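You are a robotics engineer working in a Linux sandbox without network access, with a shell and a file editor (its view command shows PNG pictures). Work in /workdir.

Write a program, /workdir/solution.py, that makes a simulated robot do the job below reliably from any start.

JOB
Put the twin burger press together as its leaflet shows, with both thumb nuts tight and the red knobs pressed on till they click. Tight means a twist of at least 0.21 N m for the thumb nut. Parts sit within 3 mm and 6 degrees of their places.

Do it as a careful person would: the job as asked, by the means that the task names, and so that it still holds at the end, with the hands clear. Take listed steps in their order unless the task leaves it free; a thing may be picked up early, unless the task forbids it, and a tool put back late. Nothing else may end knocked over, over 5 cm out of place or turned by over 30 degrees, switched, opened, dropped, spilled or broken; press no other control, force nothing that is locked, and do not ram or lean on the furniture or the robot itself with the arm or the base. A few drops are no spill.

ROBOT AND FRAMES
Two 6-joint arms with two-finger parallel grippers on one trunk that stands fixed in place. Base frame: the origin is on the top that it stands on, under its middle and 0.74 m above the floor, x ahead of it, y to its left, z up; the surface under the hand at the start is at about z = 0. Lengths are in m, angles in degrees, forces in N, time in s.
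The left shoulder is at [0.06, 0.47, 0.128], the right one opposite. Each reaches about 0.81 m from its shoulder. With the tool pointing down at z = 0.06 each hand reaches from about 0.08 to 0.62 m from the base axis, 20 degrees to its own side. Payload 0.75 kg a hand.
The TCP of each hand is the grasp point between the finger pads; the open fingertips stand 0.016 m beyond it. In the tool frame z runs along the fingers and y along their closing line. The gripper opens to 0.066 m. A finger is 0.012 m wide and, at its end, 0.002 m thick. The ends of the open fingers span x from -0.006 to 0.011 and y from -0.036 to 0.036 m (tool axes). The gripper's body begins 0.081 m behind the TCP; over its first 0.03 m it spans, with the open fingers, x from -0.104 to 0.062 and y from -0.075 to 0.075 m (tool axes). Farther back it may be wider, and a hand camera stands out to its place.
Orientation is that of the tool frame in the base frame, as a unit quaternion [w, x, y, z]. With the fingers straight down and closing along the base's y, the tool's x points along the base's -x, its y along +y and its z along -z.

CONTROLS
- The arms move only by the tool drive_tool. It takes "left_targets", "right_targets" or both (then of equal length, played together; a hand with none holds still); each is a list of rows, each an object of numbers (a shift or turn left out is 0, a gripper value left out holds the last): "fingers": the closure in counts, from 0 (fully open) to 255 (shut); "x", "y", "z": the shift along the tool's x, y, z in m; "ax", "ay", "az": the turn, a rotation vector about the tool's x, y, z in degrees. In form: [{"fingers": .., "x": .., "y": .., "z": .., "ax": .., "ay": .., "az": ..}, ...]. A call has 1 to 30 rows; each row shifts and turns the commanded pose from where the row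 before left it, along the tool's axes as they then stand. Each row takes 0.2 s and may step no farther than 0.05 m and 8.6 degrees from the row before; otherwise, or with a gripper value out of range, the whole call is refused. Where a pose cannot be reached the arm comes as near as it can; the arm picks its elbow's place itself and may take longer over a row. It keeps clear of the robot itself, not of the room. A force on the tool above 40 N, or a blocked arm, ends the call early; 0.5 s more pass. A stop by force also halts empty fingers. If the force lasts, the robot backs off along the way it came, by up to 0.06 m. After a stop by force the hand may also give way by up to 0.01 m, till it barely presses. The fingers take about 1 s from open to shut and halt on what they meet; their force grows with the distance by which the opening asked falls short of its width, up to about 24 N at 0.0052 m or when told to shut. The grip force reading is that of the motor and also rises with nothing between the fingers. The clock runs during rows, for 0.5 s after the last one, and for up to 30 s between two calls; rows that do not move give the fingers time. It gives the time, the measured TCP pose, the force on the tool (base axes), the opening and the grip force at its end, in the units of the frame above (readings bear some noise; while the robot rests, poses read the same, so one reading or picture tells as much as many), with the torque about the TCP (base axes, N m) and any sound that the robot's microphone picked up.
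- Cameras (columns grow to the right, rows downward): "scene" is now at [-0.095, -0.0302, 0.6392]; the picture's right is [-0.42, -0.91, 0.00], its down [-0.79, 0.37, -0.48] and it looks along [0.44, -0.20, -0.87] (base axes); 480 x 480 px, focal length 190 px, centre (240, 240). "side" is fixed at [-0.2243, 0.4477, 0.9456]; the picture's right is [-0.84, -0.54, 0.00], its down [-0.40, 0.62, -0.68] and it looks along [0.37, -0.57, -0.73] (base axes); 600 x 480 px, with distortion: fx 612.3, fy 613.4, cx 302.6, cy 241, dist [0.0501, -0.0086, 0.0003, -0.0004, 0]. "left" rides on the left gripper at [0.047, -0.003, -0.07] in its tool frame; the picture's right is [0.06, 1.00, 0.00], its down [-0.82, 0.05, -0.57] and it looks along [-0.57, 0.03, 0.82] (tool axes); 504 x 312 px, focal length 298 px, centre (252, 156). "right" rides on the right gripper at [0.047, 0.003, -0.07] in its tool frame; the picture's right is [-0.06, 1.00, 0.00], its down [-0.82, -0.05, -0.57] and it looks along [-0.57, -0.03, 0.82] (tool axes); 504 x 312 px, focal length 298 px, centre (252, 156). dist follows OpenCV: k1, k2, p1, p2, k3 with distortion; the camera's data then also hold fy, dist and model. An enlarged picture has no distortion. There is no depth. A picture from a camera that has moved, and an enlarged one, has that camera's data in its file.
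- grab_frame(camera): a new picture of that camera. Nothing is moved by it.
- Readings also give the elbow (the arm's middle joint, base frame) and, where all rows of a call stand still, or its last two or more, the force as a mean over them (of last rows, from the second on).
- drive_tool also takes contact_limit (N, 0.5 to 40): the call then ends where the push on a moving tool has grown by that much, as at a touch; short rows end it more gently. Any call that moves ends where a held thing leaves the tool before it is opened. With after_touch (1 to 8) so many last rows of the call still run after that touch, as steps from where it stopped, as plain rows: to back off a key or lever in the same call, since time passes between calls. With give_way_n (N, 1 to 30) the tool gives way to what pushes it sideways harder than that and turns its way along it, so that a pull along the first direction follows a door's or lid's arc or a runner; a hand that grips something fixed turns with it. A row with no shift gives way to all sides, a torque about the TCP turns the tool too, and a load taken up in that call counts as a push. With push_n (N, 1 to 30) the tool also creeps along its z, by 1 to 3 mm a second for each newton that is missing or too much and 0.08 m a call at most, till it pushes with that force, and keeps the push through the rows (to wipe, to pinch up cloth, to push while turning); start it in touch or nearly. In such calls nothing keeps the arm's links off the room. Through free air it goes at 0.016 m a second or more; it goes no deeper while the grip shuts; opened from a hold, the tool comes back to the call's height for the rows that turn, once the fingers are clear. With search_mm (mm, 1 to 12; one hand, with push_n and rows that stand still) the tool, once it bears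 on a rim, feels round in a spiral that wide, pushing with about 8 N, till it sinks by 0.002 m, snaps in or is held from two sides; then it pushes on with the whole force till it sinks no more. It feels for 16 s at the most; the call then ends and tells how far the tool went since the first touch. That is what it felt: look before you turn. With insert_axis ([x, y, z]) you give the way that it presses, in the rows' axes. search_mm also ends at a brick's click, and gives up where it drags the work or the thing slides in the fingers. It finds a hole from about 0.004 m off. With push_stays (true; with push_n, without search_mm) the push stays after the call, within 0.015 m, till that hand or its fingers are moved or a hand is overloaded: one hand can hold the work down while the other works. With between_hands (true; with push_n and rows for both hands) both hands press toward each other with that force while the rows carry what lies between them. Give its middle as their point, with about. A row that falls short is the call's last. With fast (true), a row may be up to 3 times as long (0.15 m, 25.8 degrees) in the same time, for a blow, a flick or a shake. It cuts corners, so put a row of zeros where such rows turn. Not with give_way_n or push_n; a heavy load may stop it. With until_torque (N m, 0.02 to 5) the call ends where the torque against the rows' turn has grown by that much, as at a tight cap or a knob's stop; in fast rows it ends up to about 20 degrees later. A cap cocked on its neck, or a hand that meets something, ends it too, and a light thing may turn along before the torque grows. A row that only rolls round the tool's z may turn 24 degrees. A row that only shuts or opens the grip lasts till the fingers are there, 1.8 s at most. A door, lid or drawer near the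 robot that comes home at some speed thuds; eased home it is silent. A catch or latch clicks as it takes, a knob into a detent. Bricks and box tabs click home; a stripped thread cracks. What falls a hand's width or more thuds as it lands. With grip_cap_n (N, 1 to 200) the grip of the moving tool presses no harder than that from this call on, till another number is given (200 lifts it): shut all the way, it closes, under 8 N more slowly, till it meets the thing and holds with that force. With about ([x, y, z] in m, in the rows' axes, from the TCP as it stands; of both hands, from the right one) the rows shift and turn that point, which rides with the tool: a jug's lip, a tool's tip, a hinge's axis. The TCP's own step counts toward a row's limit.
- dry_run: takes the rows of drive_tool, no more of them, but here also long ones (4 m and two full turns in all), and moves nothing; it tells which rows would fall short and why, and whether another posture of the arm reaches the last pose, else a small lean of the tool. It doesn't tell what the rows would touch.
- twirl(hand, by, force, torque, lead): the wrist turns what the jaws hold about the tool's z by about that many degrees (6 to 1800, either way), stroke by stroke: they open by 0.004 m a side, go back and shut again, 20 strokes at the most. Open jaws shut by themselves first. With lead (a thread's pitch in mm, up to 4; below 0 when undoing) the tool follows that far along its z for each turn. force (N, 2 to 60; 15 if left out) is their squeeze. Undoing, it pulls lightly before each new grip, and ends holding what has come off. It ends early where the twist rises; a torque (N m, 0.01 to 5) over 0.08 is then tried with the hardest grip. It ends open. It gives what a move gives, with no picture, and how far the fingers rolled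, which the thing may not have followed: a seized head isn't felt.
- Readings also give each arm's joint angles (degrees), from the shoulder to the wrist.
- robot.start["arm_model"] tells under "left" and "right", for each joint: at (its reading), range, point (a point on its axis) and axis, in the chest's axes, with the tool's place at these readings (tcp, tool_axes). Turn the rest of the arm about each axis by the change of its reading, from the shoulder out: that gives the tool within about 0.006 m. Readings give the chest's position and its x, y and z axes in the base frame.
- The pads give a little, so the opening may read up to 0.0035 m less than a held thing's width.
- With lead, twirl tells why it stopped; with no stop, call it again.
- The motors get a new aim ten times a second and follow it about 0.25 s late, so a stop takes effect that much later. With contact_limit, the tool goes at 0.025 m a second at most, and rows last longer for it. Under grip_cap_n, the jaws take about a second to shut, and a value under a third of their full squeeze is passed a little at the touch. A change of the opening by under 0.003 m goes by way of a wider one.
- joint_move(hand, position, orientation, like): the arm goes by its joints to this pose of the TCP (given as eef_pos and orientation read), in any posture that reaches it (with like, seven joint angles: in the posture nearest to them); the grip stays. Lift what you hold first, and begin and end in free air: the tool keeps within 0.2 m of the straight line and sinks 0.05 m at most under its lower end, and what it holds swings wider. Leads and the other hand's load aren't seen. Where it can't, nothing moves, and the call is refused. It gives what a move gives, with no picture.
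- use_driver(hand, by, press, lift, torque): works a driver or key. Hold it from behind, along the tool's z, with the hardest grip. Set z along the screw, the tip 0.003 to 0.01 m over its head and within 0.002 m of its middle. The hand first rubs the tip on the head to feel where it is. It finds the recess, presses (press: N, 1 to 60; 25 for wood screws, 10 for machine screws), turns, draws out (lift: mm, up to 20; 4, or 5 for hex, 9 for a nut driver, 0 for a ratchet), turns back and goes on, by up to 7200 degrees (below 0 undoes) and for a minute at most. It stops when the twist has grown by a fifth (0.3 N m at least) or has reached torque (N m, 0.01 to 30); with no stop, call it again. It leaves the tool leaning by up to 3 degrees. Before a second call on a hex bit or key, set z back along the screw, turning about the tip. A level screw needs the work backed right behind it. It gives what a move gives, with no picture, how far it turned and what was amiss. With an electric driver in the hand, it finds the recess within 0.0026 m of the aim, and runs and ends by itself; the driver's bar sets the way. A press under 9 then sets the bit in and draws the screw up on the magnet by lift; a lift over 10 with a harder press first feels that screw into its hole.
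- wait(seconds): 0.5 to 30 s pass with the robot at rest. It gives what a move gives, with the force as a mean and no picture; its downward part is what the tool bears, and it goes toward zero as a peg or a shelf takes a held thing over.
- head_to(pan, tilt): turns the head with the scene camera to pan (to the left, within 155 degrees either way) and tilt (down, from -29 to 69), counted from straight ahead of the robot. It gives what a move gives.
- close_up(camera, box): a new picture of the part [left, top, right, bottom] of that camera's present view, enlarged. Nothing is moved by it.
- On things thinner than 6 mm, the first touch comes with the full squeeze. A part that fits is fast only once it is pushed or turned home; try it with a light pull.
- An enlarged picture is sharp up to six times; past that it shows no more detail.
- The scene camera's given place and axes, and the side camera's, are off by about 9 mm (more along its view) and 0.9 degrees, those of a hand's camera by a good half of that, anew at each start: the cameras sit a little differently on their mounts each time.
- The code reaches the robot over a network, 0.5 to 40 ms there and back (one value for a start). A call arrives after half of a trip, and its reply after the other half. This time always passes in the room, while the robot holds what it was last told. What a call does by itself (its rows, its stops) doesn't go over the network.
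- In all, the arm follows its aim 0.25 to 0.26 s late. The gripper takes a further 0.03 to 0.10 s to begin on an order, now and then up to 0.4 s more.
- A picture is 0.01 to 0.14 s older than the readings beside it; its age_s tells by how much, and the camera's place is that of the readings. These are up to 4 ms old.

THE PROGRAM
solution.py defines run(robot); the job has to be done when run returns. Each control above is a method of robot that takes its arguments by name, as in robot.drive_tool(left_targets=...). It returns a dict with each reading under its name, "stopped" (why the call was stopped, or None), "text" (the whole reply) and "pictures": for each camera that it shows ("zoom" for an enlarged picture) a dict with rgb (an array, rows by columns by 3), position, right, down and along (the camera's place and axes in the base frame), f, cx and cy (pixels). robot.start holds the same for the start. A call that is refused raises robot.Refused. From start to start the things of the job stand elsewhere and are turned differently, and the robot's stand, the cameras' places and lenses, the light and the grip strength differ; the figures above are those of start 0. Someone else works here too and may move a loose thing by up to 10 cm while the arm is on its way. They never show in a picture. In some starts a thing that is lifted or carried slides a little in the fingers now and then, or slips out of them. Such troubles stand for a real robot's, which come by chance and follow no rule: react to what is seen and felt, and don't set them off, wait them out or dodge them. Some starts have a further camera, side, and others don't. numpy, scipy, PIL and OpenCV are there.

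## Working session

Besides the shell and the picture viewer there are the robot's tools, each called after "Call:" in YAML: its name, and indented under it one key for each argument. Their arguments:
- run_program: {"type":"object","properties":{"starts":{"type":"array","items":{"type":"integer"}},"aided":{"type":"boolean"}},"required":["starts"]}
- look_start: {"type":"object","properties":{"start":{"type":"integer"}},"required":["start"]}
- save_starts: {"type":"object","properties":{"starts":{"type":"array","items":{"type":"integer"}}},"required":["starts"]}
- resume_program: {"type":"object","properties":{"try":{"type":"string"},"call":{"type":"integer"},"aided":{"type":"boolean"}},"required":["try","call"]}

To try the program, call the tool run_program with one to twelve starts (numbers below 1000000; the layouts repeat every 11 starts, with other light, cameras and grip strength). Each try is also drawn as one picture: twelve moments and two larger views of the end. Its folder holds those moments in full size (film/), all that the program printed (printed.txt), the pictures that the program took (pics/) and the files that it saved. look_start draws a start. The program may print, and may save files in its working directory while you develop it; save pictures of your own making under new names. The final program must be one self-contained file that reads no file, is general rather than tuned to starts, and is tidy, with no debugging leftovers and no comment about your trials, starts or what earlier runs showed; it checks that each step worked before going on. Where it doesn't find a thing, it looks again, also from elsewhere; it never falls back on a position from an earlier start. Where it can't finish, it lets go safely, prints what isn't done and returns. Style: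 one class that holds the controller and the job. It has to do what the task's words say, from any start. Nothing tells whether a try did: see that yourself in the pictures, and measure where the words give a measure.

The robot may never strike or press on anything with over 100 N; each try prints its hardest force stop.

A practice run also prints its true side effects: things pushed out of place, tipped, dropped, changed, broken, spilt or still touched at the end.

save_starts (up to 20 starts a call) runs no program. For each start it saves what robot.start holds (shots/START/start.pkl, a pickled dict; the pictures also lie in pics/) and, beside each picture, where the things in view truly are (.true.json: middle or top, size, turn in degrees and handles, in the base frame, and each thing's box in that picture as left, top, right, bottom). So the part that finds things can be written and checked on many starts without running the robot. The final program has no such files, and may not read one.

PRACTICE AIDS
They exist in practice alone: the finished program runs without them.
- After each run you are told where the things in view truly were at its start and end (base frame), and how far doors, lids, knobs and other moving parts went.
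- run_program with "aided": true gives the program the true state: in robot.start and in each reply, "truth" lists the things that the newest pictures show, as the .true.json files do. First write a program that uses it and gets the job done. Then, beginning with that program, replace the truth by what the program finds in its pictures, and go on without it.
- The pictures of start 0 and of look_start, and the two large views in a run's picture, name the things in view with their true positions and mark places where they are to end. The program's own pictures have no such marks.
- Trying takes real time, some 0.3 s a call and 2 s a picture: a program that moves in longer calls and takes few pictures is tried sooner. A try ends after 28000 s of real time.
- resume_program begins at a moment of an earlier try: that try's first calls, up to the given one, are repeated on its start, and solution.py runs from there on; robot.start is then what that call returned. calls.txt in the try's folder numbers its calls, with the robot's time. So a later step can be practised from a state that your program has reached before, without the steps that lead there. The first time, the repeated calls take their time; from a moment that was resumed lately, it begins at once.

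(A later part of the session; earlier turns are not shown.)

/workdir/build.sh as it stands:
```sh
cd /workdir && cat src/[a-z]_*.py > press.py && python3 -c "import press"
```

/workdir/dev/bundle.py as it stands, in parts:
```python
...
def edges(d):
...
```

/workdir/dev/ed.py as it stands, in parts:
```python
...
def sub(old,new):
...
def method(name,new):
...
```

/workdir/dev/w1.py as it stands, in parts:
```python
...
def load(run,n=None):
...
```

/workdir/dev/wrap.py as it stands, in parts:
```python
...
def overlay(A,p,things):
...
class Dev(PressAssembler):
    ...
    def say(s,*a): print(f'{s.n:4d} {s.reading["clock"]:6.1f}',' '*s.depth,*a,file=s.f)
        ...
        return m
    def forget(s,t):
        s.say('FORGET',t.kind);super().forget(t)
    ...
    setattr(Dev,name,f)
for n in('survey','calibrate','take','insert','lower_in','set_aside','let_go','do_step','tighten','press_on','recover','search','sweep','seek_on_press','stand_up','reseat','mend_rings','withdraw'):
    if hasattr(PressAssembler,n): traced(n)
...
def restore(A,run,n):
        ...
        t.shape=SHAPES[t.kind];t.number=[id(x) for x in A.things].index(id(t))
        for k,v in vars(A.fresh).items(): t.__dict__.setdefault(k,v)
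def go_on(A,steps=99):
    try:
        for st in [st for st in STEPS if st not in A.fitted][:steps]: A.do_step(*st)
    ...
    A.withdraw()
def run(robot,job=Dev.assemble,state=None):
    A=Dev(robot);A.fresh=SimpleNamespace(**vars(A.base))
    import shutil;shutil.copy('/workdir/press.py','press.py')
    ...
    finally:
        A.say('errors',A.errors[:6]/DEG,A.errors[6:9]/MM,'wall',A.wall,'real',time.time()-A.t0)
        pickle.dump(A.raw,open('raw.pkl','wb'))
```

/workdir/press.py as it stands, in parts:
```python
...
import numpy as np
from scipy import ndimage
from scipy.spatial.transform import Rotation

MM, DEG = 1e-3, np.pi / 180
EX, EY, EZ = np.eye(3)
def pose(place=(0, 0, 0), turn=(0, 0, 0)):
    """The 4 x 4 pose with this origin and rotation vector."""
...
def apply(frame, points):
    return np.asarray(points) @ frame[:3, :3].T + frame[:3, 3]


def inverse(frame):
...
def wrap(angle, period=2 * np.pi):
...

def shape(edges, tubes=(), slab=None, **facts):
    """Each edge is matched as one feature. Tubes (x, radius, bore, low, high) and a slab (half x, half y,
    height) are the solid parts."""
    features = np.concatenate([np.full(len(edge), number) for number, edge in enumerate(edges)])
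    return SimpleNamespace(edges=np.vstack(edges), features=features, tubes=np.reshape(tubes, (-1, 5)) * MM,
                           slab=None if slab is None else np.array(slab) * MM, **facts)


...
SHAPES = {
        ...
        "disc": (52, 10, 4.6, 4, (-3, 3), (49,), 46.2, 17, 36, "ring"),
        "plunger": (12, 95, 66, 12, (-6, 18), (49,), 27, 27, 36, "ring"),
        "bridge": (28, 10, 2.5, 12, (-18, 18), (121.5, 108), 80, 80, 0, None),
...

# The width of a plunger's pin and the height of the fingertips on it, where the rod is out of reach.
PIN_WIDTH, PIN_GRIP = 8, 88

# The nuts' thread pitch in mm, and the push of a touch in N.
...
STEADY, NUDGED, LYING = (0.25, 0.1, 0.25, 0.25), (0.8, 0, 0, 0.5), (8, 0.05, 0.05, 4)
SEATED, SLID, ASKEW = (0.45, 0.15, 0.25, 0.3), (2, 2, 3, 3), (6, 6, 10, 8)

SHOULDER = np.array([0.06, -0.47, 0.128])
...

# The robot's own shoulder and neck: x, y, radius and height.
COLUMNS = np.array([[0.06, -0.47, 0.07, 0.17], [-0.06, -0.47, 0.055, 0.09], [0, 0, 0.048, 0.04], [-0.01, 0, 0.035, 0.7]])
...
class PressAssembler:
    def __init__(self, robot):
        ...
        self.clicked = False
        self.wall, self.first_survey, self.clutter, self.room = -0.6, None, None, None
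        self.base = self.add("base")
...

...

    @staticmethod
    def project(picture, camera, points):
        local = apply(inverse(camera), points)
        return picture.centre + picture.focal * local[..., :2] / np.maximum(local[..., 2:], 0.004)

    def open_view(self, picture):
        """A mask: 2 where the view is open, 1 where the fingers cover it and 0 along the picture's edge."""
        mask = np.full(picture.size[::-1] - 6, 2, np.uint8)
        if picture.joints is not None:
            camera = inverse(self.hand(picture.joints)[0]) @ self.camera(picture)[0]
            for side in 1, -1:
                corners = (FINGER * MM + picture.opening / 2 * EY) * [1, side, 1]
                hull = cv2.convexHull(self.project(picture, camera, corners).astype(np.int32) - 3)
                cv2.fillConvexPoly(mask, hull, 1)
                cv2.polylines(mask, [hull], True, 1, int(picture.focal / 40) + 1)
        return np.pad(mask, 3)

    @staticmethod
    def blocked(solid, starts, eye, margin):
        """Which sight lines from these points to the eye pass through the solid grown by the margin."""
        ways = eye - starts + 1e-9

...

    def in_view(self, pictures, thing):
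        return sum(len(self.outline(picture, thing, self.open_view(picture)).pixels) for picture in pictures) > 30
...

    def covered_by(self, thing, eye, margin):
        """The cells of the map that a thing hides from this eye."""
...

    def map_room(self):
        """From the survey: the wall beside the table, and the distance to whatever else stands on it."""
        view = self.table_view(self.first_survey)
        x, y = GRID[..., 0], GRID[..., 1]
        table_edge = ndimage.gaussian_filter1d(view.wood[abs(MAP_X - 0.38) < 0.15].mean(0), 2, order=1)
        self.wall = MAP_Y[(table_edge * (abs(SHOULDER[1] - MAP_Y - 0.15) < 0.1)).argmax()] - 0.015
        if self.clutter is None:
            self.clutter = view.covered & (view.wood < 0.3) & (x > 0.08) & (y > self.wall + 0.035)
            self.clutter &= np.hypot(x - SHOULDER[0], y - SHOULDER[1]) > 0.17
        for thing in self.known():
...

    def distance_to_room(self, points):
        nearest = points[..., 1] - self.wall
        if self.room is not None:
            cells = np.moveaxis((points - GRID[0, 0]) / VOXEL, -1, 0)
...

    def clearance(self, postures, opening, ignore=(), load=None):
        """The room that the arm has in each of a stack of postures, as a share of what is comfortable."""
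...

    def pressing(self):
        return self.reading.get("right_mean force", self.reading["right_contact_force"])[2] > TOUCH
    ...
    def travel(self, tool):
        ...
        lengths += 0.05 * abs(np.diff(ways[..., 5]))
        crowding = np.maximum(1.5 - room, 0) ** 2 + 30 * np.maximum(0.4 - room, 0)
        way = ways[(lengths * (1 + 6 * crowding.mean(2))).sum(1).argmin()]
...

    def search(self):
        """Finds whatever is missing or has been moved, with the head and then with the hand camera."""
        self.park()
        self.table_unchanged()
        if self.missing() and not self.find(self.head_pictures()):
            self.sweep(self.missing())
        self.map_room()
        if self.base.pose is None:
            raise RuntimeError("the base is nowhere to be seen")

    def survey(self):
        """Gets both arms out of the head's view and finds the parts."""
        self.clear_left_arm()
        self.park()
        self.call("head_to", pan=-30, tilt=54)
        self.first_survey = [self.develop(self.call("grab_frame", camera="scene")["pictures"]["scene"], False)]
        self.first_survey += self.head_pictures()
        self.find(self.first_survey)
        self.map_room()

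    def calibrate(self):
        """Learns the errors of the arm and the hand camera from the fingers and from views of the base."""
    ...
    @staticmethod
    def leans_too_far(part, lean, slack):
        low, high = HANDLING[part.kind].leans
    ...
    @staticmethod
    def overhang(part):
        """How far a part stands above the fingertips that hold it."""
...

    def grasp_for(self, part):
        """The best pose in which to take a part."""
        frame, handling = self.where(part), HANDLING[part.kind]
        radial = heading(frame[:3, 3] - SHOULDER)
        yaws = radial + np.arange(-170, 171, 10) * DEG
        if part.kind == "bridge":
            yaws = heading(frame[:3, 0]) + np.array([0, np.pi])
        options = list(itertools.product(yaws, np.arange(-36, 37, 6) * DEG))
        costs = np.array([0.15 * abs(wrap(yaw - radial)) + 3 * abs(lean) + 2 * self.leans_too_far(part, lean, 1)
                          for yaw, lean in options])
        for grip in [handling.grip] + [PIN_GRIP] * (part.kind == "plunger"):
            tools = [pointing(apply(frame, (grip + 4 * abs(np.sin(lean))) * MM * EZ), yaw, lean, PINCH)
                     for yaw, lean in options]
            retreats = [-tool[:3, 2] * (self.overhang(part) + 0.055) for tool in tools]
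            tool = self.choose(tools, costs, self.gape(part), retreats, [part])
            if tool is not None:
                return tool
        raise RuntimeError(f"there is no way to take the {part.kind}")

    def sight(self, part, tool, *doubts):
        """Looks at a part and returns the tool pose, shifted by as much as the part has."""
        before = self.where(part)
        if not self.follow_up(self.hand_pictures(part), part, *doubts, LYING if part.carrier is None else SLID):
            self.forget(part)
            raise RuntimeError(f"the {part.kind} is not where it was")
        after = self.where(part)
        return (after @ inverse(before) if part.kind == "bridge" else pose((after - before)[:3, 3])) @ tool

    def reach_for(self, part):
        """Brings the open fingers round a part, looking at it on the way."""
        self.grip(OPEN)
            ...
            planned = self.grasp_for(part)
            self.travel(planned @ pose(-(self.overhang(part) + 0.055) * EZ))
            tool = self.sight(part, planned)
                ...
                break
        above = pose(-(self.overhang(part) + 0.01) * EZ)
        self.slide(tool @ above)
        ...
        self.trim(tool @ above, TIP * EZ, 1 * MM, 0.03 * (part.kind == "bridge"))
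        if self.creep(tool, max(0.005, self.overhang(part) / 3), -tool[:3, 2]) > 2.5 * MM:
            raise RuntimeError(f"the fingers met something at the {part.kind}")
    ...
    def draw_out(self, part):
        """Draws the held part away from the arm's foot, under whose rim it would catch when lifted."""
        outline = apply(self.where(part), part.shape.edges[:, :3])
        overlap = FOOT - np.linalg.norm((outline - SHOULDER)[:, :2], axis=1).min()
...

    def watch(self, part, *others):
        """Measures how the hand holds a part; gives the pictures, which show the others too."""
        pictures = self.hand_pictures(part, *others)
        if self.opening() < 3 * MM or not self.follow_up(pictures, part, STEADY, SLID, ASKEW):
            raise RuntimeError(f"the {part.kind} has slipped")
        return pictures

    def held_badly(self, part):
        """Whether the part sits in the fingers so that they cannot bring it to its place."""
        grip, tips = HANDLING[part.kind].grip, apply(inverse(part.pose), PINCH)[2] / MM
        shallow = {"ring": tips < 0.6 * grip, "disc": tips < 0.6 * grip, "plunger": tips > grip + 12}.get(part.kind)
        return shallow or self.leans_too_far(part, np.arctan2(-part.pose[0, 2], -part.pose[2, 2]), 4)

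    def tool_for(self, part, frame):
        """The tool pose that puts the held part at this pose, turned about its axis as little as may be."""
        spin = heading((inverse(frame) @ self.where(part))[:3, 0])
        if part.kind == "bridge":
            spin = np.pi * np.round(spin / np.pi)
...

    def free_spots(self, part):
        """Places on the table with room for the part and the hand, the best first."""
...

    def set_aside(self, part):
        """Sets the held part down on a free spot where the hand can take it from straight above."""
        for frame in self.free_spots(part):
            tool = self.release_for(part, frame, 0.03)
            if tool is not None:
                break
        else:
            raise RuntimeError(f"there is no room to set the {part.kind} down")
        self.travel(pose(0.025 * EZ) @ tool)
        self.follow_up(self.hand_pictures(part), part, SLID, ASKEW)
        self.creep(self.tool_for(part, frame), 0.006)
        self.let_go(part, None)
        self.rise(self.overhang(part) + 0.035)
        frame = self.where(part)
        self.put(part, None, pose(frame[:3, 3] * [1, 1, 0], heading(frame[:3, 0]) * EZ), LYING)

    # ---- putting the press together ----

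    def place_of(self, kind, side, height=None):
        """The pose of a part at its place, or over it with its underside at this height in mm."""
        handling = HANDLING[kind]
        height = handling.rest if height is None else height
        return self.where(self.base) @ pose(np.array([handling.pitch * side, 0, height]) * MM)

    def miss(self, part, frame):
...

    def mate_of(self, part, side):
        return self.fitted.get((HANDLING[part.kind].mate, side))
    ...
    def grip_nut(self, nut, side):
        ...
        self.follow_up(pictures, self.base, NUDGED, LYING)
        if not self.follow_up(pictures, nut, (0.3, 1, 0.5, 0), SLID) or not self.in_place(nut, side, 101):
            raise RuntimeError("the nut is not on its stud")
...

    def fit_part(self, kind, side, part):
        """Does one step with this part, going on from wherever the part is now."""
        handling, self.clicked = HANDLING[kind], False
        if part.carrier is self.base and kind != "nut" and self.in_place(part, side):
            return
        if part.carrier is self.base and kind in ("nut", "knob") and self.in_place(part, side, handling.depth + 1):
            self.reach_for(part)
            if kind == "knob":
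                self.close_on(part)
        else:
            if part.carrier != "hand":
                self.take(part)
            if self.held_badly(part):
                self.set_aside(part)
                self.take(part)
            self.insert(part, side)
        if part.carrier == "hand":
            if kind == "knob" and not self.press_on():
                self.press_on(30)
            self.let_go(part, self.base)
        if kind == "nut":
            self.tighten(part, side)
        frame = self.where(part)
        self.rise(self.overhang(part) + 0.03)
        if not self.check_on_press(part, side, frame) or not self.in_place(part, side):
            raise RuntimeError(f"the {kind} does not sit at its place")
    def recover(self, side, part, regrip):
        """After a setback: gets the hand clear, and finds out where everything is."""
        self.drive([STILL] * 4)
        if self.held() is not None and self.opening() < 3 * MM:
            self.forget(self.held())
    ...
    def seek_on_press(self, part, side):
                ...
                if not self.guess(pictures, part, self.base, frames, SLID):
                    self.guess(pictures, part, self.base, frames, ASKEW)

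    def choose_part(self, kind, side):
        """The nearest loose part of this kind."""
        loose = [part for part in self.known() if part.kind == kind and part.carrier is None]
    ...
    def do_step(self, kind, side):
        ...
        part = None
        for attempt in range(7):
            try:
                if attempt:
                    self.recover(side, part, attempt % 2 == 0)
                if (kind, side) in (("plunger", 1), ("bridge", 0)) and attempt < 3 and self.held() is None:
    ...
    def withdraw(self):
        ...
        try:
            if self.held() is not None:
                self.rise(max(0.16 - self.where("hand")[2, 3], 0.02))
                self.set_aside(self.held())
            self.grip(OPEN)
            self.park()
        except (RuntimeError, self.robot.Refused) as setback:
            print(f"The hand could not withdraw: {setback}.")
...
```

View /workdir/tmp/a.png

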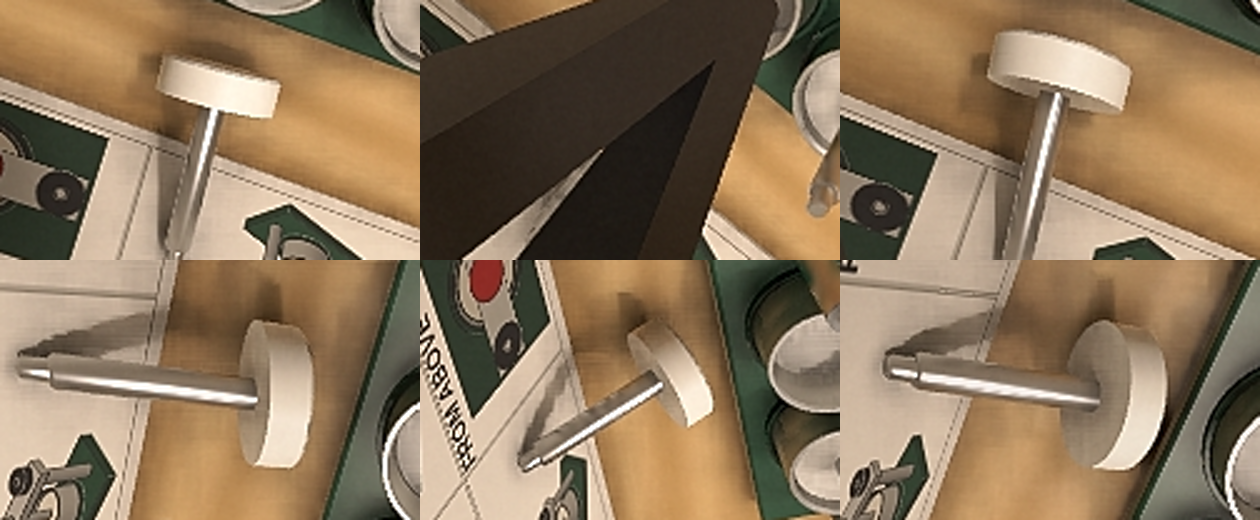

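```bash
cd /workdir && cp -r src src_v3 && python3 - <<'EOF'
import sys; sys.path.insert(0,'dev')
from ed import *
# ---- shapes ----
sub('from scipy import ndimage\n','from scipy import ndimage, stats\n')
sub('''    height) are the solid parts."""
    features = np.concatenate([np.full(len(edge), number) for number, edge in enumerate(edges)])
    return SimpleNamespace(edges=np.vstack(edges), features=features, tubes=np.reshape(tubes, (-1, 5)) * MM,
                           slab=None if slab is None else np.array(slab) * MM, **facts)
''','''    height) are the solid parts, and the hull is points on those."""
    features = np.concatenate([np.full(len(edge), number) for number, edge in enumerate(edges)])
    hull = [rim(radius, z, x)[::3] for x, radius, _, *ends in tubes for z in ends]
    if slab is not None:
        hull += [side[::3] for z in (0, slab[2]) for side in border(*slab[:2], z)]
    return SimpleNamespace(edges=np.vstack(edges), features=features, tubes=np.reshape(tubes, (-1, 5)) * MM,
                           slab=None if slab is None else np.array(slab) * MM, hull=np.vstack(hull or edges)[:, :3])
''')
sub('def shape(edges, tubes=(), slab=None, **facts):','def shape(edges, tubes=(), slab=None):')
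sub('"plunger": (12, 95, 66, 12,','"plunger": (12, 95, 48, 12,')
sub('''# The width of a plunger's pin and the height of the fingertips on it, where the rod is out of reach.
PIN_WIDTH, PIN_GRIP = 8, 88
''','''# The width of a plunger's pin, the height at which its rod ends, and the grips that serve where the usual
# one is out of reach.
PIN_WIDTH, ROD_END, HIGH_GRIPS = 8, 81, (66, 88)
''')
sub('''SEATED, SLID, ASKEW = (0.45, 0.15, 0.25, 0.3), (2, 2, 3, 3), (6, 6, 10, 8)
''','''SEATED, SLID, ASKEW, FALLEN = (0.45, 0.15, 0.25, 0.3), (2, 2, 3, 3), (6, 6, 10, 8), (10, 10, 15, 0)

# The ways in which a fallen part may point: headings and tilts.
ATTITUDES = [(yaw, tilt) for tilt in np.linspace(0, np.pi, 9)
             for yaw in np.linspace(0, 2 * np.pi, int(16 * np.sin(tilt)) + 1, endpoint=False)]
''')
# ---- wall ----
sub("self.wall, self.first_survey, self.clutter, self.room = -0.6, None, None, None",
    "self.wall, self.first_survey, self.clutter, self.room = pose(SHOULDER - 0.13 * EY), None, None, None")
sub('''    def map_room(self):
        """From the survey: the wall beside the table, and the distance to whatever else stands on it."""
        view = self.table_view(self.first_survey)
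        x, y = GRID[..., 0], GRID[..., 1]
        table_edge = ndimage.gaussian_filter1d(view.wood[abs(MAP_X - 0.38) < 0.15].mean(0), 2, order=1)
        self.wall = MAP_Y[(table_edge * (abs(SHOULDER[1] - MAP_Y - 0.15) < 0.1)).argmax()] - 0.015
        if self.clutter is None:
            self.clutter = view.covered & (view.wood < 0.3) & (x > 0.08) & (y > self.wall + 0.035)
''','''    def map_room(self, margin=0.):
        """From the survey: the wall beside the table, and the distance to whatever else stands on it."""
        view = self.table_view(self.first_survey)
        x, y, rows = GRID[..., 0], GRID[..., 1], abs(MAP_X - 0.4) < 0.22
        steps = ndimage.gaussian_filter(view.wood, (8, 2), order=(0, 1)) * (abs(SHOULDER[1] - y - 0.15) < 0.1)
        slope, table_edge = stats.theilslopes(MAP_Y[steps[rows].argmax(1)], MAP_X[rows], method="joint")[:2]
        self.wall = pose((table_edge - 0.015 + margin) * EY, slope * EZ)
        if self.clutter is None:
            self.clutter = view.covered & (view.wood < 0.3) & (x > 0.08) & (self.distance_to_wall(GRID) > 0.035)
''')
sub('''        self.find(self.first_survey)
        self.map_room()
''','''        self.find(self.first_survey)
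        self.map_room(0.025)
''')
sub('''    def distance_to_room(self, points):
        nearest = points[..., 1] - self.wall
''','''    def distance_to_wall(self, points):
        return apply(inverse(self.wall), points)[..., 1]

    def distance_to_room(self, points):
        nearest = self.distance_to_wall(points)
''')
method('clearance','''
    @staticmethod
    def envelope(opening, load):
        """Balls that enclose the hand and its load, and the room that is comfortable for each."""
        balls = [(FINGER_BALLS * MM + [0, opening / 2, 0, 0]) * [1, side, 1, 1] for side in (1, -1)] + [HAND_BALLS * MM]
        comfort = [0.008 if z > -5 else 0.014 for z in FINGER_BALLS[:, 2]] * 2 + [0.022] * len(HAND_BALLS)
        if load is not None:
            balls.append(np.pad(apply(load.pose, load.shape.hull), ((0, 0), (0, 1))))
            comfort += [0.02] * len(load.shape.hull)
        return np.vstack(balls), comfort

    def clearance(self, postures, opening, ignore=(), load=None):
        """The room that the arm has in each of a stack of postures, as a share of what is comfortable."""
        frames, (balls, comfort) = chain(postures), self.envelope(opening, load)
        points = apply(frames[6], balls[:, :3])
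        gaps = np.minimum(self.distance_to_things(points, ignore), self.distance_to_room(points)) - balls[:, 3]
        floor = np.where(balls[:, 3] > 0.005, points[..., 2] - balls[:, 3], 1)
        back = (self.distance_to_wall(apply(frames[1], ELBOW_BALLS[:, :3])) - ELBOW_BALLS[:, 3]).min(-1)
        bounds = np.minimum(postures - LIMITS[0], LIMITS[1] - postures).min(-1) / (3 * DEG)
        return np.minimum.reduce([(np.minimum(gaps, floor) / comfort).min(-1), back / 0.012, bounds])
''')
sub('''    return np.asarray(points) @ frame[:3, :3].T + frame[:3, 3]
''','''    """Points of a frame in the world; a stack of frames gives a stack of them."""
    origin = frame[:3, 3] if frame.ndim == 2 else frame[..., None, :3, 3]
    return np.asarray(points) @ np.swapaxes(frame[..., :3, :3], -1, -2) + origin
''')
sub('''# The robot's own shoulder and neck''','''# Those that enclose the back of the elbow, in metres in the upper arm's frame.
ELBOW_BALLS = np.array([[0, -0.03, 0.3, 0.036], [0, 0.03, 0.3, 0.036]])

# The robot's own shoulder and neck''')
sub("+ 30 * np.maximum(0.4 - room, 0)","+ 30 * np.maximum(0.4 - room, 0) + 200 * np.maximum(-room, 0)")
# ---- trial fits ----
sub('''    def in_view(self, pictures, thing):''','''    def try_poses(self, pictures, thing, frames, doubt):
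        """Fits a thing on trial from each of these world poses; gives the shares that show and the poses it took."""
        start, prior, results = self.beliefs(), self.covariance, []
        for frame in frames:
            self.covariance = 0 * prior
            self.put(thing, thing.carrier, frame, doubt)
            results.append((self.match(pictures, thing, (2.5 + 2 * doubt[0]) * MM)[0], self.where(thing)))
        self.covariance = prior
        self.believe(start)
        return map(np.array, zip(*results))

    def in_view(self, pictures, thing):''')
sub('''    def covered_by(self, thing, eye, margin):''','''    def blots(self, pictures, part):
        """Where something of a part's colour lies that no known thing explains, the likeliest first."""
        view, colour = self.table_view(pictures), FACES[part.kind][0]
        shade = getattr(view, colour)
        for thing in self.known():
            if colour == FACES[thing.kind][0] or (colour == "pale" and thing is self.base):
                shade[self.covered_by(thing, view.eye, 4 * MM)] = 0
        size = part.shape.tubes[0, 1] / CELL
        score = cv2.GaussianBlur(shade, (0, 0), 0.45 * size) - cv2.GaussianBlur(shade, (0, 0), 1.4 * size)
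        peaks = (score == cv2.dilate(score, np.ones((25, 25)))) & (score > 0.2) & WORK_AREA
        spots = []
        for cell in GRID[peaks][np.argsort(-score[peaks])]:
            ray = cell + np.arange(0.11, 0.01, -0.002)[:, None] * (view.eye - cell) / view.eye[2]
            borne = self.distance_to_things(ray - 0.014 * EZ) < 0.003
            spots.append(ray[borne.argmax() if borne.any() else -1])
        return [spot for spot in spots if self.distance_to_room(spot[None])[0] > 0.005]

    def covered_by(self, thing, eye, margin):''')
# ---- search ----
method('sweep','''
    def views(self):
        """Pictures of the table: from the head, then from the hand as it passes over it."""
        yield self.head_pictures()
        hints = [thing.last_seen[:3, 3] * [1, 1, 0] for thing in self.missing() if thing.last_seen is not None]
        spots = [np.array([x, y, 0]) for y in (-0.52, -0.28, -0.04) for x in (0.2, 0.42)] + [np.array([0.06, -0.24, 0])]
        for turn, spot in itertools.product((0, np.pi / 2), hints + spots):
            if self.look_at(spot, 0.24, turn):
                yield self.hand_pictures()

    def examine(self, part, spot):
        """Looks at a spot from several sides and fits a round part to what lies there, whichever way up."""
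        middle = part.shape.tubes[0, 3:].mean() * EZ
        frames = np.array([pose(spot, yaw * EZ) @ pose(turn=tilt * EY) @ pose(-middle) for yaw, tilt in ATTITUDES
                           if tilt < 100 * DEG or part.kind not in ("ring", "disc")])
        scores, looks = np.zeros(len(frames)), 0
        for turn in np.array([0, 110, -110]) * DEG:
            if self.look_at(spot, 0.11, turn):
                picture = self.hand_pictures()[0]
                around = spot + 1.2 * HANDLING[part.kind].height * MM * np.array([EX, EY, -EX, -EY])
                picture = self.zoom("right", picture, self.project(picture, self.camera(picture)[0], around), 45)
                shares, frames = self.try_poses([picture], part, frames, ASKEW if looks else FALLEN)
                best = np.argsort(-scores - shares)[:24]
                scores, frames, looks = (scores + shares)[best], frames[best], looks + 1
        if looks and scores[0] > 0.62 * looks:
            self.lay(part, frames[0])

    def lay(self, part, frame):
        """Believes a loose part to lie at this pose, or flat on the table if that is nearly the same."""
        if frame[2, 2] > np.cos(12 * DEG) and frame[2, 3] < 8 * MM:
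            self.put(part, None, pose(frame[:3, 3] * [1, 1, 0], heading(frame[:3, 0]) * EZ), LYING)
        else:
            self.put(part, None, frame, SLID)
''')
method('search','''
    def search(self):
        """Finds whatever is missing or has been moved. What was lost may have fallen over, or onto the press."""
        self.park()
        self.table_unchanged()
        views, examined = self.views(), []
        while self.missing() and (pictures := next(views, None)):
            lost = [part for part in self.parts
                    if part.pose is None and part.last_seen is not None and part.kind != "bridge"]
            self.find(pictures)
            for part in lost:
                if part.pose is not None and part.kind in ("nut", "knob"):
                    self.examine(part, self.where(part)[:3, 3] + 0.012 * EZ)
                for spot in self.blots(pictures, part)[:3] if part.pose is None else []:
                    if part.pose is None and all(np.linalg.norm(spot - other) > 0.012 for other in examined):
                        examined.append(spot)
                        self.examine(part, spot)
        self.map_room()
        if self.base.pose is None:
            raise RuntimeError("the base is nowhere to be seen")
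''')
# ---- grasping ----
method('leans_too_far','''
    @staticmethod
    def slant(held):
        """The lean that the hand has when a part that it holds in this pose is upright."""
        return np.arctan2(-held[..., 0, 2], -held[..., 2, 2])

    @staticmethod
    def leans_too_far(part, lean, slack):
        low, high = HANDLING[part.kind].leans
        return (lean / DEG < low - slack) | (lean / DEG > high + slack)
''')
method('overhang','''
    def overhang(self, part, tool):
        """How far a part reaches back between the fingers of a tool in this pose, from their tips."""
        x, _, z = apply(inverse(tool) @ self.where(part), part.shape.hull).T
        return TIP - z[abs(x) < 0.04].min(initial=TIP)
''')
method('grasp_for','''
    def grasp_for(self, part):
        """The best pose in which to take a part: across its axis, and as nearly from its top as may be."""
        frame = self.where(part)
        radial = heading(frame[:3, 3] - SHOULDER)
        yaws = radial + np.arange(-170, 171, 10) * DEG
        if part.kind == "bridge" or abs(frame[2, 2]) < 0.97:
            yaws = heading(frame[:3, 0 if part.kind == "bridge" else 2]) + np.array([0, np.pi])
        options = np.array(list(itertools.product(yaws, np.arange(-48, 49, 6) * DEG)))
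        for grip in (HANDLING[part.kind].grip, *HIGH_GRIPS * (part.kind == "plunger")):
            middle = np.maximum(apply(frame, (grip + 5) * MM * EZ), [-1, -1, 0.0075])
            tools = np.array([pointing(middle + 0.003 * abs(np.sin(lean)) * EZ, yaw, lean, PINCH - 0.005 * EZ)
                              for yaw, lean in options])
            slants = self.slant(inverse(tools) @ frame)
            costs = 0.15 * abs(wrap(options[:, 0] - radial)) + 3 * abs(slants) + 2 * self.leans_too_far(part, slants, 1)
            retreats = [-tool[:3, 2] * (self.overhang(part, tool) + 0.055) for tool in tools]
            tool = self.choose(tools, costs, self.gape(part), retreats, [part])
            if tool is not None:
                return tool
        raise RuntimeError(f"there is no way to take the {part.kind}")
''')
method('sight','''
    def sight(self, part, tool, *doubts):
        """Looks at a part and returns the tool pose, shifted by as much as the part has."""
        before, pinch = self.where(part), apply(tool, PINCH)
        standing = before[2, 2] > 0.999 and before[2, 3] < 3 * MM
        if not self.follow_up(self.hand_pictures(part), part, *doubts, *([LYING] if standing else [SLID, ASKEW])):
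            self.forget(part)
            raise RuntimeError(f"the {part.kind} is not where it was")
        change = self.where(part) @ inverse(before)
        return (change if part.kind == "bridge" else pose(apply(change, pinch) - pinch)) @ tool
''')
sub("self.travel(planned @ pose(-(self.overhang(part) + 0.055) * EZ))","self.travel(planned @ pose(-(self.overhang(part, planned) + 0.055) * EZ))")
sub("above = pose(-(self.overhang(part) + 0.01) * EZ)","overhang = self.overhang(part, tool)\n        above = pose(-(overhang + 0.01) * EZ)")
sub("max(0.005, self.overhang(part) / 3)","np.clip(overhang / 3, 0.005, 0.01)")
sub("outline = apply(self.where(part), part.shape.edges[:, :3])","outline = apply(self.where(part), part.shape.hull)")
method('watch','''
    def watch(self, part, *others):
        """Measures how the hand holds a part, even if it has slid or swung; gives pictures that show the others too."""
        pictures = self.hand_pictures(part, *others)
        if self.opening() < 3 * MM:
            raise RuntimeError(f"the {part.kind} has slipped out")
        if not self.follow_up(pictures, part, STEADY, SLID, ASKEW):
            pivot = self.where("hand") @ pose(PINCH)
            frames = [pose(-drop * EZ) @ pivot @ pose(turn=swing * DEG * EY) @ inverse(pivot) @ self.where(part)
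                      for drop in (0, 0.01, 0.02, 0.03, 0.04) for swing in range(-60, 61, 20)]
            shares, frames = self.try_poses(pictures, part, frames, ASKEW)
            if shares.max() < 0.65:
                raise RuntimeError(f"the {part.kind} has shifted in the fingers")
            self.put(part, "hand", frames[shares.argmax()], SLID)
            self.follow_up(pictures, part, STEADY)
        return pictures
''')
method('held_badly','''
    def held_badly(self, part):
        """Whether the part sits in the fingers so that they cannot bring it to its place."""
        grip, tips = HANDLING[part.kind].grip, apply(inverse(part.pose), PINCH)[2] / MM
        misplaced = {"ring": tips < 0.6 * grip, "disc": tips < 0.6 * grip, "plunger": tips > ROD_END - 5}
        return misplaced.get(part.kind) or self.leans_too_far(part, self.slant(part.pose), 4)
''')
method('free_spots','''
    def free_spots(self):
        """The most open places on the table near the hand."""
        spots = np.array([SHOULDER * [1, 1, 0] + radius * np.array([np.cos(angle), np.sin(angle), 0]) + 0.01 * EZ
                          for radius in np.arange(0.26, 0.5, 0.025) for angle in np.arange(-10, 96, 5) * DEG])
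        free = np.minimum(self.distance_to_things(spots), self.distance_to_room(spots + 0.04 * EZ) - 0.02)
        costs = 2 * np.linalg.norm(spots - self.where("hand")[:3, 3], axis=1) - 30 * free.clip(None, 0.08)
        return [(spots[index], costs[index]) for index in np.argsort(costs)[:16]]

    @staticmethod
    def grounded(part, tool):
        """The tool pose, shifted up or down till the held part or the fingertips are on the table."""
        tips = apply(tool, FINGER[1:3] * MM) - MM * EZ
        return pose(-np.vstack([apply(tool @ part.pose, part.shape.hull), tips])[:, 2].min() * EZ) @ tool
''')
method('set_aside','''
    def set_aside(self, part):
        """Sets the held part down on a free spot, as nearly upright as the hand can bring it."""
        slant = self.slant(part.pose)
        leans = {np.clip(slant, -most, most) for most in np.arange(24, 61, 6) * DEG}
        options = list(itertools.product(self.free_spots(), np.arange(0, 360, 30) * DEG, leans))
        tools = np.array([self.grounded(part, pointing(spot, yaw, lean, PINCH)) for (spot, _), yaw, lean in options])
        costs = np.array([cost + 6 * abs(slant - lean) for (_, cost), _, lean in options])
        turns = abs(solve_arm(tools) - self.posture())[:, 5]
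        tool = self.choose(tools, costs + 0.1 * turns, self.gape(part, 12), 0.04 * EZ, load=part)
        if tool is None:
            raise RuntimeError(f"there is no room to set the {part.kind} down")
        self.travel(pose(0.025 * EZ) @ tool)
        self.follow_up(self.hand_pictures(part), part, SLID, ASKEW)
        self.creep(self.grounded(part, tool), 0.006)
        self.let_go(part, None)
        self.back_off()
        frame = self.where(part)
        self.lay(part, frame)
        if frame[2, 2] < np.cos(12 * DEG):
            self.forget(part)
            self.grip(OPEN)
            self.examine(part, apply(frame, part.shape.tubes[0, 3:].mean() * EZ))
''')
sub('''    def pressing(self):''','''    def back_off(self, height=0.):
        """Lifts the fingertips to this height, and on till the hand and its load are clear of all things."""
        hand, (balls, _) = self.where("hand"), self.envelope(self.opening(), self.held())
        lifts = np.arange(0.01, 0.15, 0.005)
        points = apply(hand, balls[:, :3]) + lifts[:, None, None] * EZ
        close = (self.distance_to_things(points) - balls[:, 3]).min(1) < 0.02
        self.rise(max(lifts[close].max(initial=lifts[0]), height - apply(hand, PINCH)[2]))

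    def pressing(self):''')
# ---- the steps ----
sub('''    def mate_of(self, part, side):''','''    def on_pin(self, part, side):
        """Whether a nut or a knob has passed over the end of its stud or pin."""
        beside, above, _ = self.miss(part, self.place_of(part.kind, side, HANDLING[part.kind].gates[0]))
        return part.kind in ("nut", "knob") and beside < 6 * MM and -16 * MM < above < -MM

    def mate_of(self, part, side):''')
sub("SLID) or not self.in_place(nut, side, 101):","SLID) or not self.on_pin(nut, side):")
method('fit_part','''
    def fit_part(self, kind, side, part):
        """Does one step with this part, going on from wherever the part is now."""
        self.clicked = False
        if part.carrier != "hand" and (self.in_place(part, side) or self.on_pin(part, side)):
            self.put(part, self.base, self.where(part), SEATED)
            if kind != "nut" and self.in_place(part, side):
                return
            self.reach_for(part)
            if kind == "knob":
                self.close_on(part)
        else:
            self.take_well(part)
            self.insert(part, side)
        if part.carrier == "hand":
            if kind == "knob" and not self.press_on():
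                self.press_on(30)
            self.let_go(part, self.base)
        if kind == "nut":
            self.tighten(part, side)
        frame = self.where(part)
        self.rise(self.overhang(part, self.where("hand")) + 0.03)
        if not self.check_on_press(part, side, frame) or not self.in_place(part, side):
            raise RuntimeError(f"the {kind} does not sit at its place")
''')
sub('''    # ---- putting the press together ----
''','''    def take_well(self, part):
        """Takes a part, and sets it down and takes it again till it is held upright and firmly."""
        for _ in range(4):
            if part.pose is None:
                raise RuntimeError(f"the {part.kind} is not where it was set down")
            if part.carrier != "hand":
                self.take(part)
            if not self.held_badly(part):
                return
            self.set_aside(part)
        raise RuntimeError(f"the fingers get no good hold of the {part.kind}")

    # ---- putting the press together ----
''')
method('recover','''
    def free_hand(self, height):
        """Gets the hand clear, if it is empty up to this height, and sets down what it holds."""
        self.call("wait", seconds=1)
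        if self.held() is not None and self.opening() < 3 * MM:
            self.forget(self.held())
        if self.held() is None:
            self.grip(self.opening() + 0.012)
            self.back_off(height)
            self.grip(OPEN)
        else:
            self.back_off()
            if self.base.pose is not None:
                self.set_aside(self.held())

    def recover(self, kind, side, part):
        """After a setback: frees the hand, and finds out where everything is."""
        self.free_hand(HANDLING[kind].height * MM + 0.02)
        if part is not None and part.pose is None and self.base.pose is not None:
            self.seek_on_press(part, side)
        self.search()
''')
sub('''                    self.guess(pictures, part, self.base, frames, ASKEW)
''','''                    self.guess(pictures, part, self.base, frames, ASKEW)
        if part.pose is None and part.kind in ("ring", "disc", "plunger"):
            self.examine(part, self.place_of(part.kind, side, handling.gates[0] + 5)[:3, 3])
''')
sub("for attempt in range(7):","for attempt in range(9):")
sub("self.recover(side, part, attempt % 2 == 0)","self.recover(kind, side, part)")
sub('''            if self.held() is not None:
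                self.rise(max(0.16 - self.where("hand")[2, 3], 0.02))
                self.set_aside(self.held())
            self.grip(OPEN)
            self.park()
''','''            self.free_hand(0.05)
            self.park()
''')
EOF
sh build.sh; sed -i "s/'sweep',/'examine','back_off',/" dev/wrap.py; sed -i "s/'wall',A.wall,/'wall',A.distance_to_wall(SHOULDER),/" dev/wrap.py; python3 -c "
import press
for k,s in press.SHAPES.items(): print(k,len(s.hull),s.hull.min(0),s.hull.max(0))
print(len(press.ATTITUDES))"
```

```text
fingers 84 [-0.0096  -0.02025 -0.0063 ] [0.01185 0.02025 0.0159 ]
base 300 [-0.1038 -0.0438  0.    ] [0.1038 0.0438 0.1015]
ring 54 [-0.02990752 -0.03        0.        ] [0.03       0.02990752 0.031     ]
disc 48 [-0.02557494 -0.02554363  0.0006    ] [0.0256     0.02559374 0.0094    ]
plunger 88 [-0.02577475 -0.02574319  0.001     ] [0.0258     0.02579369 0.093     ]
bridge 76 [-0.102 -0.014  0.   ] [0.102 0.014 0.01 ]
nut 60 [-0.0143 -0.0143  0.    ] [0.0143 0.0143 0.015 ]
knob 60 [-0.01517935 -0.01502899  0.        ] [0.0153     0.01526981 0.022     ]
87
```

```bash
cd /workdir && python3 - <<'EOF'
import sys; sys.path.insert(0,'dev')
from ed import *
sub('        self.call("wait", seconds=1)\n','        self.drive([STILL] * 4)\n')
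sub("self.distance_to_room(spots + 0.04 * EZ) - 0.02)","self.distance_to_room(spots))")
s=open('dev/wrap.py').read()
s=s.replace("""    def forget(s,t):""","""    def try_poses(s,pictures,t,frames,doubt):
        t0=time.time();sh,fr=super().try_poses(pictures,t,frames,doubt);s.shares=[];s.k+=1
        o=np.argsort(-sh)
        s.say(f'try#{s.k} {t.kind} n={len(frames)} {time.time()-t0:.0f}s',' | '.join(f'{sh[i]:.2f} tilt {np.arccos(fr[i][2,2].clip(-1,1))/DEG:.0f} yaw {heading(fr[i][:3,2])/DEG:.0f} {(fr[i][:3,3]/MM).round().astype(int)}' for i in o[[0,1,4,len(o)//3]]))
        old=t.pose;t.pose=inverse(s.where(t.carrier))@fr[o[0]]
        cv2.imwrite(f'ov/{s.k:03d}.jpg',np.hstack([overlay(s,p,[t]) for p in pictures[:2]]),[1,88]);t.pose=old
        return sh,fr
    def lay(s,part,frame):
        s.say('LAY',part.kind,frame[:3,3]/MM,f'tilt {np.arccos(frame[2,2].clip(-1,1))/DEG:.0f} yaw {heading(frame[:3,2])/DEG:.0f}');super().lay(part,frame)
    def blots(s,pictures,part):
        r=super().blots(pictures,part)
        if r: s.say('blots',part.kind,*[(x/MM).round().astype(int) for x in r])
        return r
    def forget(s,t):""")
s=s.replace("def go_on(A,steps=99):","def go_on(A,steps=99):")
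s=s.replace("""        for k,v in vars(A.fresh).items(): t.__dict__.setdefault(k,v)
""","""        for k,v in vars(A.fresh).items(): t.__dict__.setdefault(k,v)
    if np.ndim(A.wall)==0: A.wall=pose(A.wall*EY);A.map_room()
""")
s=s.replace("def run(robot,job=Dev.assemble,state=None):\n    A=Dev(robot);","def run(robot,job=Dev.assemble,state=None,cls=Dev):\n    A=cls(robot);")
open('dev/wrap.py','w').write(s)
EOF
sh build.sh; cat > solution.py <<'EOF'
import sys; sys.path[:0]=['/workdir','/workdir/dev']
import wrap as W
def job(A):
    for t in A.parts:
        if t.pose is None: A.say('missing',t.kind,t.last_seen)
    W.go_on(A,1)
def run(robot): W.run(robot, job, ('027_start53', 377))
EOF
```

```text
(no output)
```

Call:
resume_program:
  try: "027_start53"
  call: 377

```text
start 53: the program ran to its end; ended at 1122 s after 342 calls; force stops 0; side effects: none; picture: runs/028_start53/film.png
truly, at the start (base frame, m): press base middle [0.333, -0.275, 0.051], turned -86.0 degrees; press bridge middle [0.093, -0.167, 0.005], turned 143.0 degrees; mould ring middle [0.515, 0.013, 0.016], turned 21.0 degrees; mould disc middle [0.311, 0.075, 0.005], turned -96.0 degrees; press plunger middle [0.224, -0.427, 0.047], turned 34.0 degrees; mould ring middle [0.288, -0.062, 0.016], turned 100.0 degrees; mould disc middle [0.125, -0.038, 0.005], turned -168.0 degrees; press plunger middle [0.392, -0.506, 0.047], turned 88.0 degrees; thumb nut middle [0.266, -0.514, 0.008], turned 14.0 degrees; push knob middle [0.158, -0.295, 0.013], turned -99.0 degrees; thumb nut middle [0.244, -0.353, 0.008], turned -115.0 degrees; push knob middle [0.378, -0.429, 0.013], turned -95.0 degrees; mustard jar middle [0.34, 0.565, 0.053], turned -93.0 degrees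; pump stand middle [0.332, 0.41, 0.02], turned -90.0 degrees; pump barrel middle [0.419, 0.265, 0.067], turned 90.0 degrees; pump barrel middle [0.371, 0.265, 0.067], turned 90.0 degrees
truly, at the end (base frame, m): press base middle [0.333, -0.275, 0.051], turned -86.0 degrees; press bridge middle [0.093, -0.167, 0.005], turned 143.0 degrees; mould ring middle [0.335, -0.311, 0.033], turned -91.0 degrees; mould disc middle [0.336, -0.31, 0.022], turned -69.0 degrees; press plunger middle [0.335, -0.312, 0.074], turned 6.0 degrees; mould ring middle [0.33, -0.239, 0.033], turned -6.0 degrees; mould disc middle [0.329, -0.239, 0.022], turned 65.0 degrees; press plunger middle [0.329, -0.239, 0.074], turned -9.0 degrees; thumb nut middle [0.266, -0.514, 0.008], turned 14.0 degrees; push knob middle [0.158, -0.295, 0.013], turned -99.0 degrees; thumb nut middle [0.244, -0.353, 0.008], turned -115.0 degrees; push knob middle [0.378, -0.429, 0.013], turned -95.0 degrees; mustard jar middle [0.34, 0.565, 0.053], turned -93.0 degrees; pump stand middle [0.332, 0.41, 0.02], turned -90.0 degrees; pump barrel middle [0.419, 0.265, 0.067], turned 90.0 degrees; pump barrel middle [0.371, 0.265, 0.067], turned 90.0 degrees
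Setback with a plunger: no plunger is to be seen.
```

```bash
cd /workdir && cat > dev/L <<'EOF'
#!/bin/sh
# L RUN [from] [to] : the log without plain moves
awk -v a=${2:-0} -v b=${3:-99999} '$1>=a && $1<=b' /workdir/runs/$1/log.txt | grep -v -E " move [0-9]+ to| miss | grip [0-9]+ |DRY|roll |fit#[0-9]+ base ok" | sed -E 's/ +/ /g; s/\[ /[/g; s/ \]/]/g; s/; the commanded pose is now the measured one//' | cut -c1-${W:-230}
EOF
chmod +x dev/L; dev/L 028_start53 | head -70
```

```text
 377 464.8 missing plunger [[0.6 0.8 -0. 0.3]
 377 464.8 >> do_step plunger -1
 377 464.8 >> recover plunger -1 None
 379 467.8 >> back_off 0.115
 381 470.7 >> search
 389 475.9 blots plunger [428 -314 12] [237 -593 12] [353 -595 12] [459 -595 12] [459 -439 12]
 389 475.9 >> examine plunger
 390 475.9 choose q [23. 9.2 98.8 0. 72. 0.] lean 0 room 1.47
 393 480.3 try#87 plunger n=87 5s 0.52 tilt 105 yaw -168 [417 -304 11] | 0.47 tilt 139 yaw 13 [422 -317 15] | 0.42 tilt 92 yaw 22 [425 -306 14] | 0.28 tilt 177 yaw 174 [430 -309 15]
 394 480.3 choose q [21.9 11.1 96.1 0. 72.8 -111.1] lean 0 room 2.15
 397 490.8 try#88 plunger n=24 1s 0.61 tilt 64 yaw 8 [404 -303 27] | 0.40 tilt 113 yaw -69 [439 -288 31] | 0.36 tilt 107 yaw 24 [401 -304 28] | 0.34 tilt 62 yaw -6 [436 -314 21]
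 398 490.8 choose q [24.1 11.1 96.1 -0. 72.8 111.1] lean 0 room 2.04
 402 502.7 try#89 plunger n=24 1s 0.82 tilt 115 yaw -171 [416 -300 28] | 0.82 tilt 67 yaw 9 [401 -301 25] | 0.33 tilt 83 yaw -62 [447 -303 30] | 0.31 tilt 41 yaw 2 [401 -301 19]
 402 502.7 >> examine plunger
 403 502.7 choose q [11.3 -23.5 143.6 -30.4 71.7 118.9] lean 30 room 1.14
 406 508.2 try#90 plunger n=87 5s 0.52 tilt 133 yaw 89 [237 -594 12] | 0.26 tilt 46 yaw -91 [237 -580 3] | 0.20 tilt 161 yaw 37 [243 -601 23] | 0.10 tilt 85 yaw -113 [249 -593 15]
 407 508.2 choose q [5.3 -19.9 139. -29.2 74.3 -58.5] lean 30 room 1.59
 411 521.6 try#91 plunger n=24 1s 0.31 tilt 89 yaw 2 [247 -591 12] | 0.25 tilt 100 yaw -96 [235 -596 21] | 0.21 tilt 101 yaw 174 [255 -595 7] | 0.17 tilt 107 yaw -172 [258 -584 2]
 412 521.6 choose q [8.6 -17.9 139.1 -28.5 73.9 125.3] lean 30 room 1.08
 416 531.7 try#92 plunger n=24 1s 0.22 tilt 127 yaw 82 [229 -591 19] | 0.21 tilt 156 yaw -100 [238 -600 25] | 0.16 tilt 124 yaw -174 [246 -601 24] | 0.13 tilt 90 yaw 5 [247 -587 8]
 416 531.7 >> examine plunger
 417 531.7 choose q [4.6 -38.3 145.4 -26.9 54.8 59.8] lean 30 room 1.39
 420 536.9 try#93 plunger n=87 5s 0.35 tilt 111 yaw -165 [363 -584 12] | 0.30 tilt 129 yaw 94 [357 -587 10] | 0.24 tilt 139 yaw -13 [351 -604 25] | 0.13 tilt 47 yaw -59 [358 -581 4]
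 421 536.9 choose q [4.4 -3.7 122.9 -32.2 68.5 -68.4] lean 30 room 1.63
 424 548.2 try#94 plunger n=24 1s 0.24 tilt 99 yaw 87 [365 -584 11] | 0.22 tilt 164 yaw -20 [336 -618 23] | 0.19 tilt 156 yaw -129 [363 -614 30] | 0.16 tilt 159 yaw -116 [339 -615 25]
 425 548.2 choose q [3.9 6.6 111.8 -27.1 77.7 126.6] lean 30 room 0.96
 429 559.8 try#95 plunger n=24 1s 0.64 tilt 129 yaw 89 [355 -578 8] | 0.26 tilt 154 yaw -126 [339 -607 19] | 0.22 tilt 148 yaw -73 [354 -604 22] | 0.17 tilt 82 yaw 5 [351 -586 8]
 430 559.8 choose q [27.3 -15.4 104.1 0. 91.3 -0.] lean 0 room 2.41
 433 569.0 fit#96 plunger NO 0.33 at [416.4 -296.2 0.] d [0. 0. 0.] tilt [0. 0.] 
 433 569.0 blots plunger [418 -296 12] [609 -19 12] [459 -381 12]
 433 569.0 >> examine plunger
 434 569.0 choose q [25.9 8.9 99.2 0. 71.9 -0.] lean 0 room 1.93
 437 572.4 try#97 plunger n=87 5s 0.54 tilt 108 yaw -170 [417 -296 11] | 0.52 tilt 164 yaw -90 [428 -305 14] | 0.47 tilt 154 yaw -57 [425 -304 16] | 0.28 tilt 21 yaw 110 [423 -280 9]
 438 572.4 choose q [24.8 10.8 96.5 0. 72.6 -111.1] lean 0 room 2.61
 441 582.9 try#98 plunger n=24 1s 0.45 tilt 127 yaw 27 [410 -301 29] | 0.44 tilt 121 yaw -164 [412 -298 14] | 0.37 tilt 31 yaw 3 [405 -301 18] | 0.35 tilt 128 yaw -30 [432 -302 10]
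 442 582.9 choose q [27. 10.8 96.5 -0. 72.6 111.1] lean 0 room 2.34
 446 594.4 try#99 plunger n=24 1s 0.83 tilt 66 yaw 9 [401 -302 23] | 0.54 tilt 121 yaw -162 [416 -304 22] | 0.43 tilt 101 yaw -173 [424 -303 16] | 0.32 tilt 92 yaw -171 [407 -300 15]
 446 594.4 >> examine plunger
 448 594.4 choose q [45. 50.4 27.7 -12.9 74.8 -154.] lean 30 room 0.05
 453 613.7 try#100 plunger n=87 5s 0.20 tilt 74 yaw -81 [610 -4 7] | 0.20 tilt 85 yaw -93 [604 -12 12] | 0.12 tilt 50 yaw -87 [617 -14 9] | 0.06 tilt 122 yaw -94 [611 -23 16]
 454 613.7 choose q [50. 42.5 46.9 -20.5 68.2 44.4] lean 30 room 1.35
 458 630.2 try#101 plunger n=24 1s 0.25 tilt 77 yaw -91 [606 -2 3] | 0.24 tilt 94 yaw -93 [604 -6 9] | 0.18 tilt 85 yaw -5 [618 -11 22] | 0.14 tilt 100 yaw -114 [615 -24 21]
 459 630.2 choose q [50. 42.5 46.9 -20.5 68.2 44.4] lean 30 room 1.35
 462 633.0 try#102 plunger n=24 1s 0.31 tilt 67 yaw 10 [618 -8 11] | 0.28 tilt 94 yaw -92 [602 -7 8] | 0.19 tilt 94 yaw -62 [598 -26 10] | 0.17 tilt 58 yaw -113 [608 -9 4]
 462 633.0 >> examine plunger
 463 633.0 choose q [12.6 5.8 93.5 0. 80.7 -0.] lean 0 room 1.74
 466 639.7 try#103 plunger n=87 5s 0.56 tilt 138 yaw -25 [477 -374 26] | 0.51 tilt 70 yaw 1 [451 -374 5] | 0.42 tilt 81 yaw -0 [456 -370 27] | 0.33 tilt 137 yaw 85 [481 -387 28]
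 467 639.7 choose q [9.6 11.7 85.5 0. 82.8 -113.] lean 0 room 1.52
 470 650.3 try#104 plunger n=24 1s 0.44 tilt 134 yaw 64 [484 -383 28] | 0.42 tilt 149 yaw 43 [483 -377 28] | 0.36 tilt 68 yaw 2 [462 -366 12] | 0.33 tilt 126 yaw 48 [481 -398 23]
 471 650.3 choose q [15.5 11.7 85.5 -0. 82.8 113.] lean 0 room 1.62
 475 662.5 try#105 plunger n=24 1s 0.54 tilt 141 yaw -35 [480 -381 22] | 0.53 tilt 150 yaw -26 [487 -378 33] | 0.43 tilt 3 yaw 58 [497 -388 6] | 0.39 tilt 146 yaw 62 [489 -392 30]
 476 662.5 choose q [-10.9 -48.7 125.4 -0. 103.4 28.7] lean 0 room 1.36
 479 669.1 choose q [-5. -7.5 96.2 -0. 91.3 22.9] lean 0 room 0.96
 482 673.1 choose q [53.6 -3.3 93.5 0. 109.7 0.] lean 20 room 4.09
 484 677.8 blots plunger [459 -389 12] [57 -201 12]
 484 677.8 >> examine plunger
 485 677.8 choose q [90.7 -14.6 126.3 0. 68.2 -0.] lean 0 room 1.38
 488 681.5 try#106 plunger n=87 5s 0.29 tilt 110 yaw 69 [72 -215 15] | 0.27 tilt 50 yaw 134 [75 -212 15] | 0.25 tilt 66 yaw -174 [80 -205 13] | 0.15 tilt 84 yaw 91 [65 -218 -1]
 489 681.5 choose q [89.1 -12.5 124.4 0. 68.1 -111.6] lean 0 room 2.28
 492 691.9 try#107 plunger n=24 1s 0.17 tilt 53 yaw -172 [71 -208 16] | 0.16 tilt 90 yaw 105 [51 -192 24] | 0.11 tilt 111 yaw 12 [68 -200 16] | 0.06 tilt 70 yaw 44 [71 -193 18]
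 493 691.9 choose q [92.3 -12.5 124.4 -0. 68.1 111.6] lean 0 room 2.19
 497 703.4 try#108 plunger n=24 1s 0.27 tilt 70 yaw 46 [70 -189 17] | 0.26 tilt 110 yaw 13 [64 -201 15] | 0.20 tilt 117 yaw 41 [63 -200 16] | 0.19 tilt 105 yaw -128 [71 -171 29]
 498 703.4 choose q [27.8 0.1 87.5 0. 92.3 -0.] lean 0 room 5.54
 500 710.3 fit#109 plunger NO 0.33 at [417.6 -298.7 0.] d [0. 0. 0.] tilt [0. 0.] 
 500 710.3 blots plunger [412 -300 12]
 501 710.3 choose q [72. 9.1 76.1 0. 94.8 -0.] lean 0 room 4.55
 504 714.9 choose q [50.1 15.8 69.4 0. 84.7 0.] lean 10 room 7.08
 507 718.2 choose q [90. -4.4 94.8 0. 109.6 -0.] lean 20 room 2.39
 509 723.0 blots plunger [44 33 12]
 509 723.0 >> examine plunger
```

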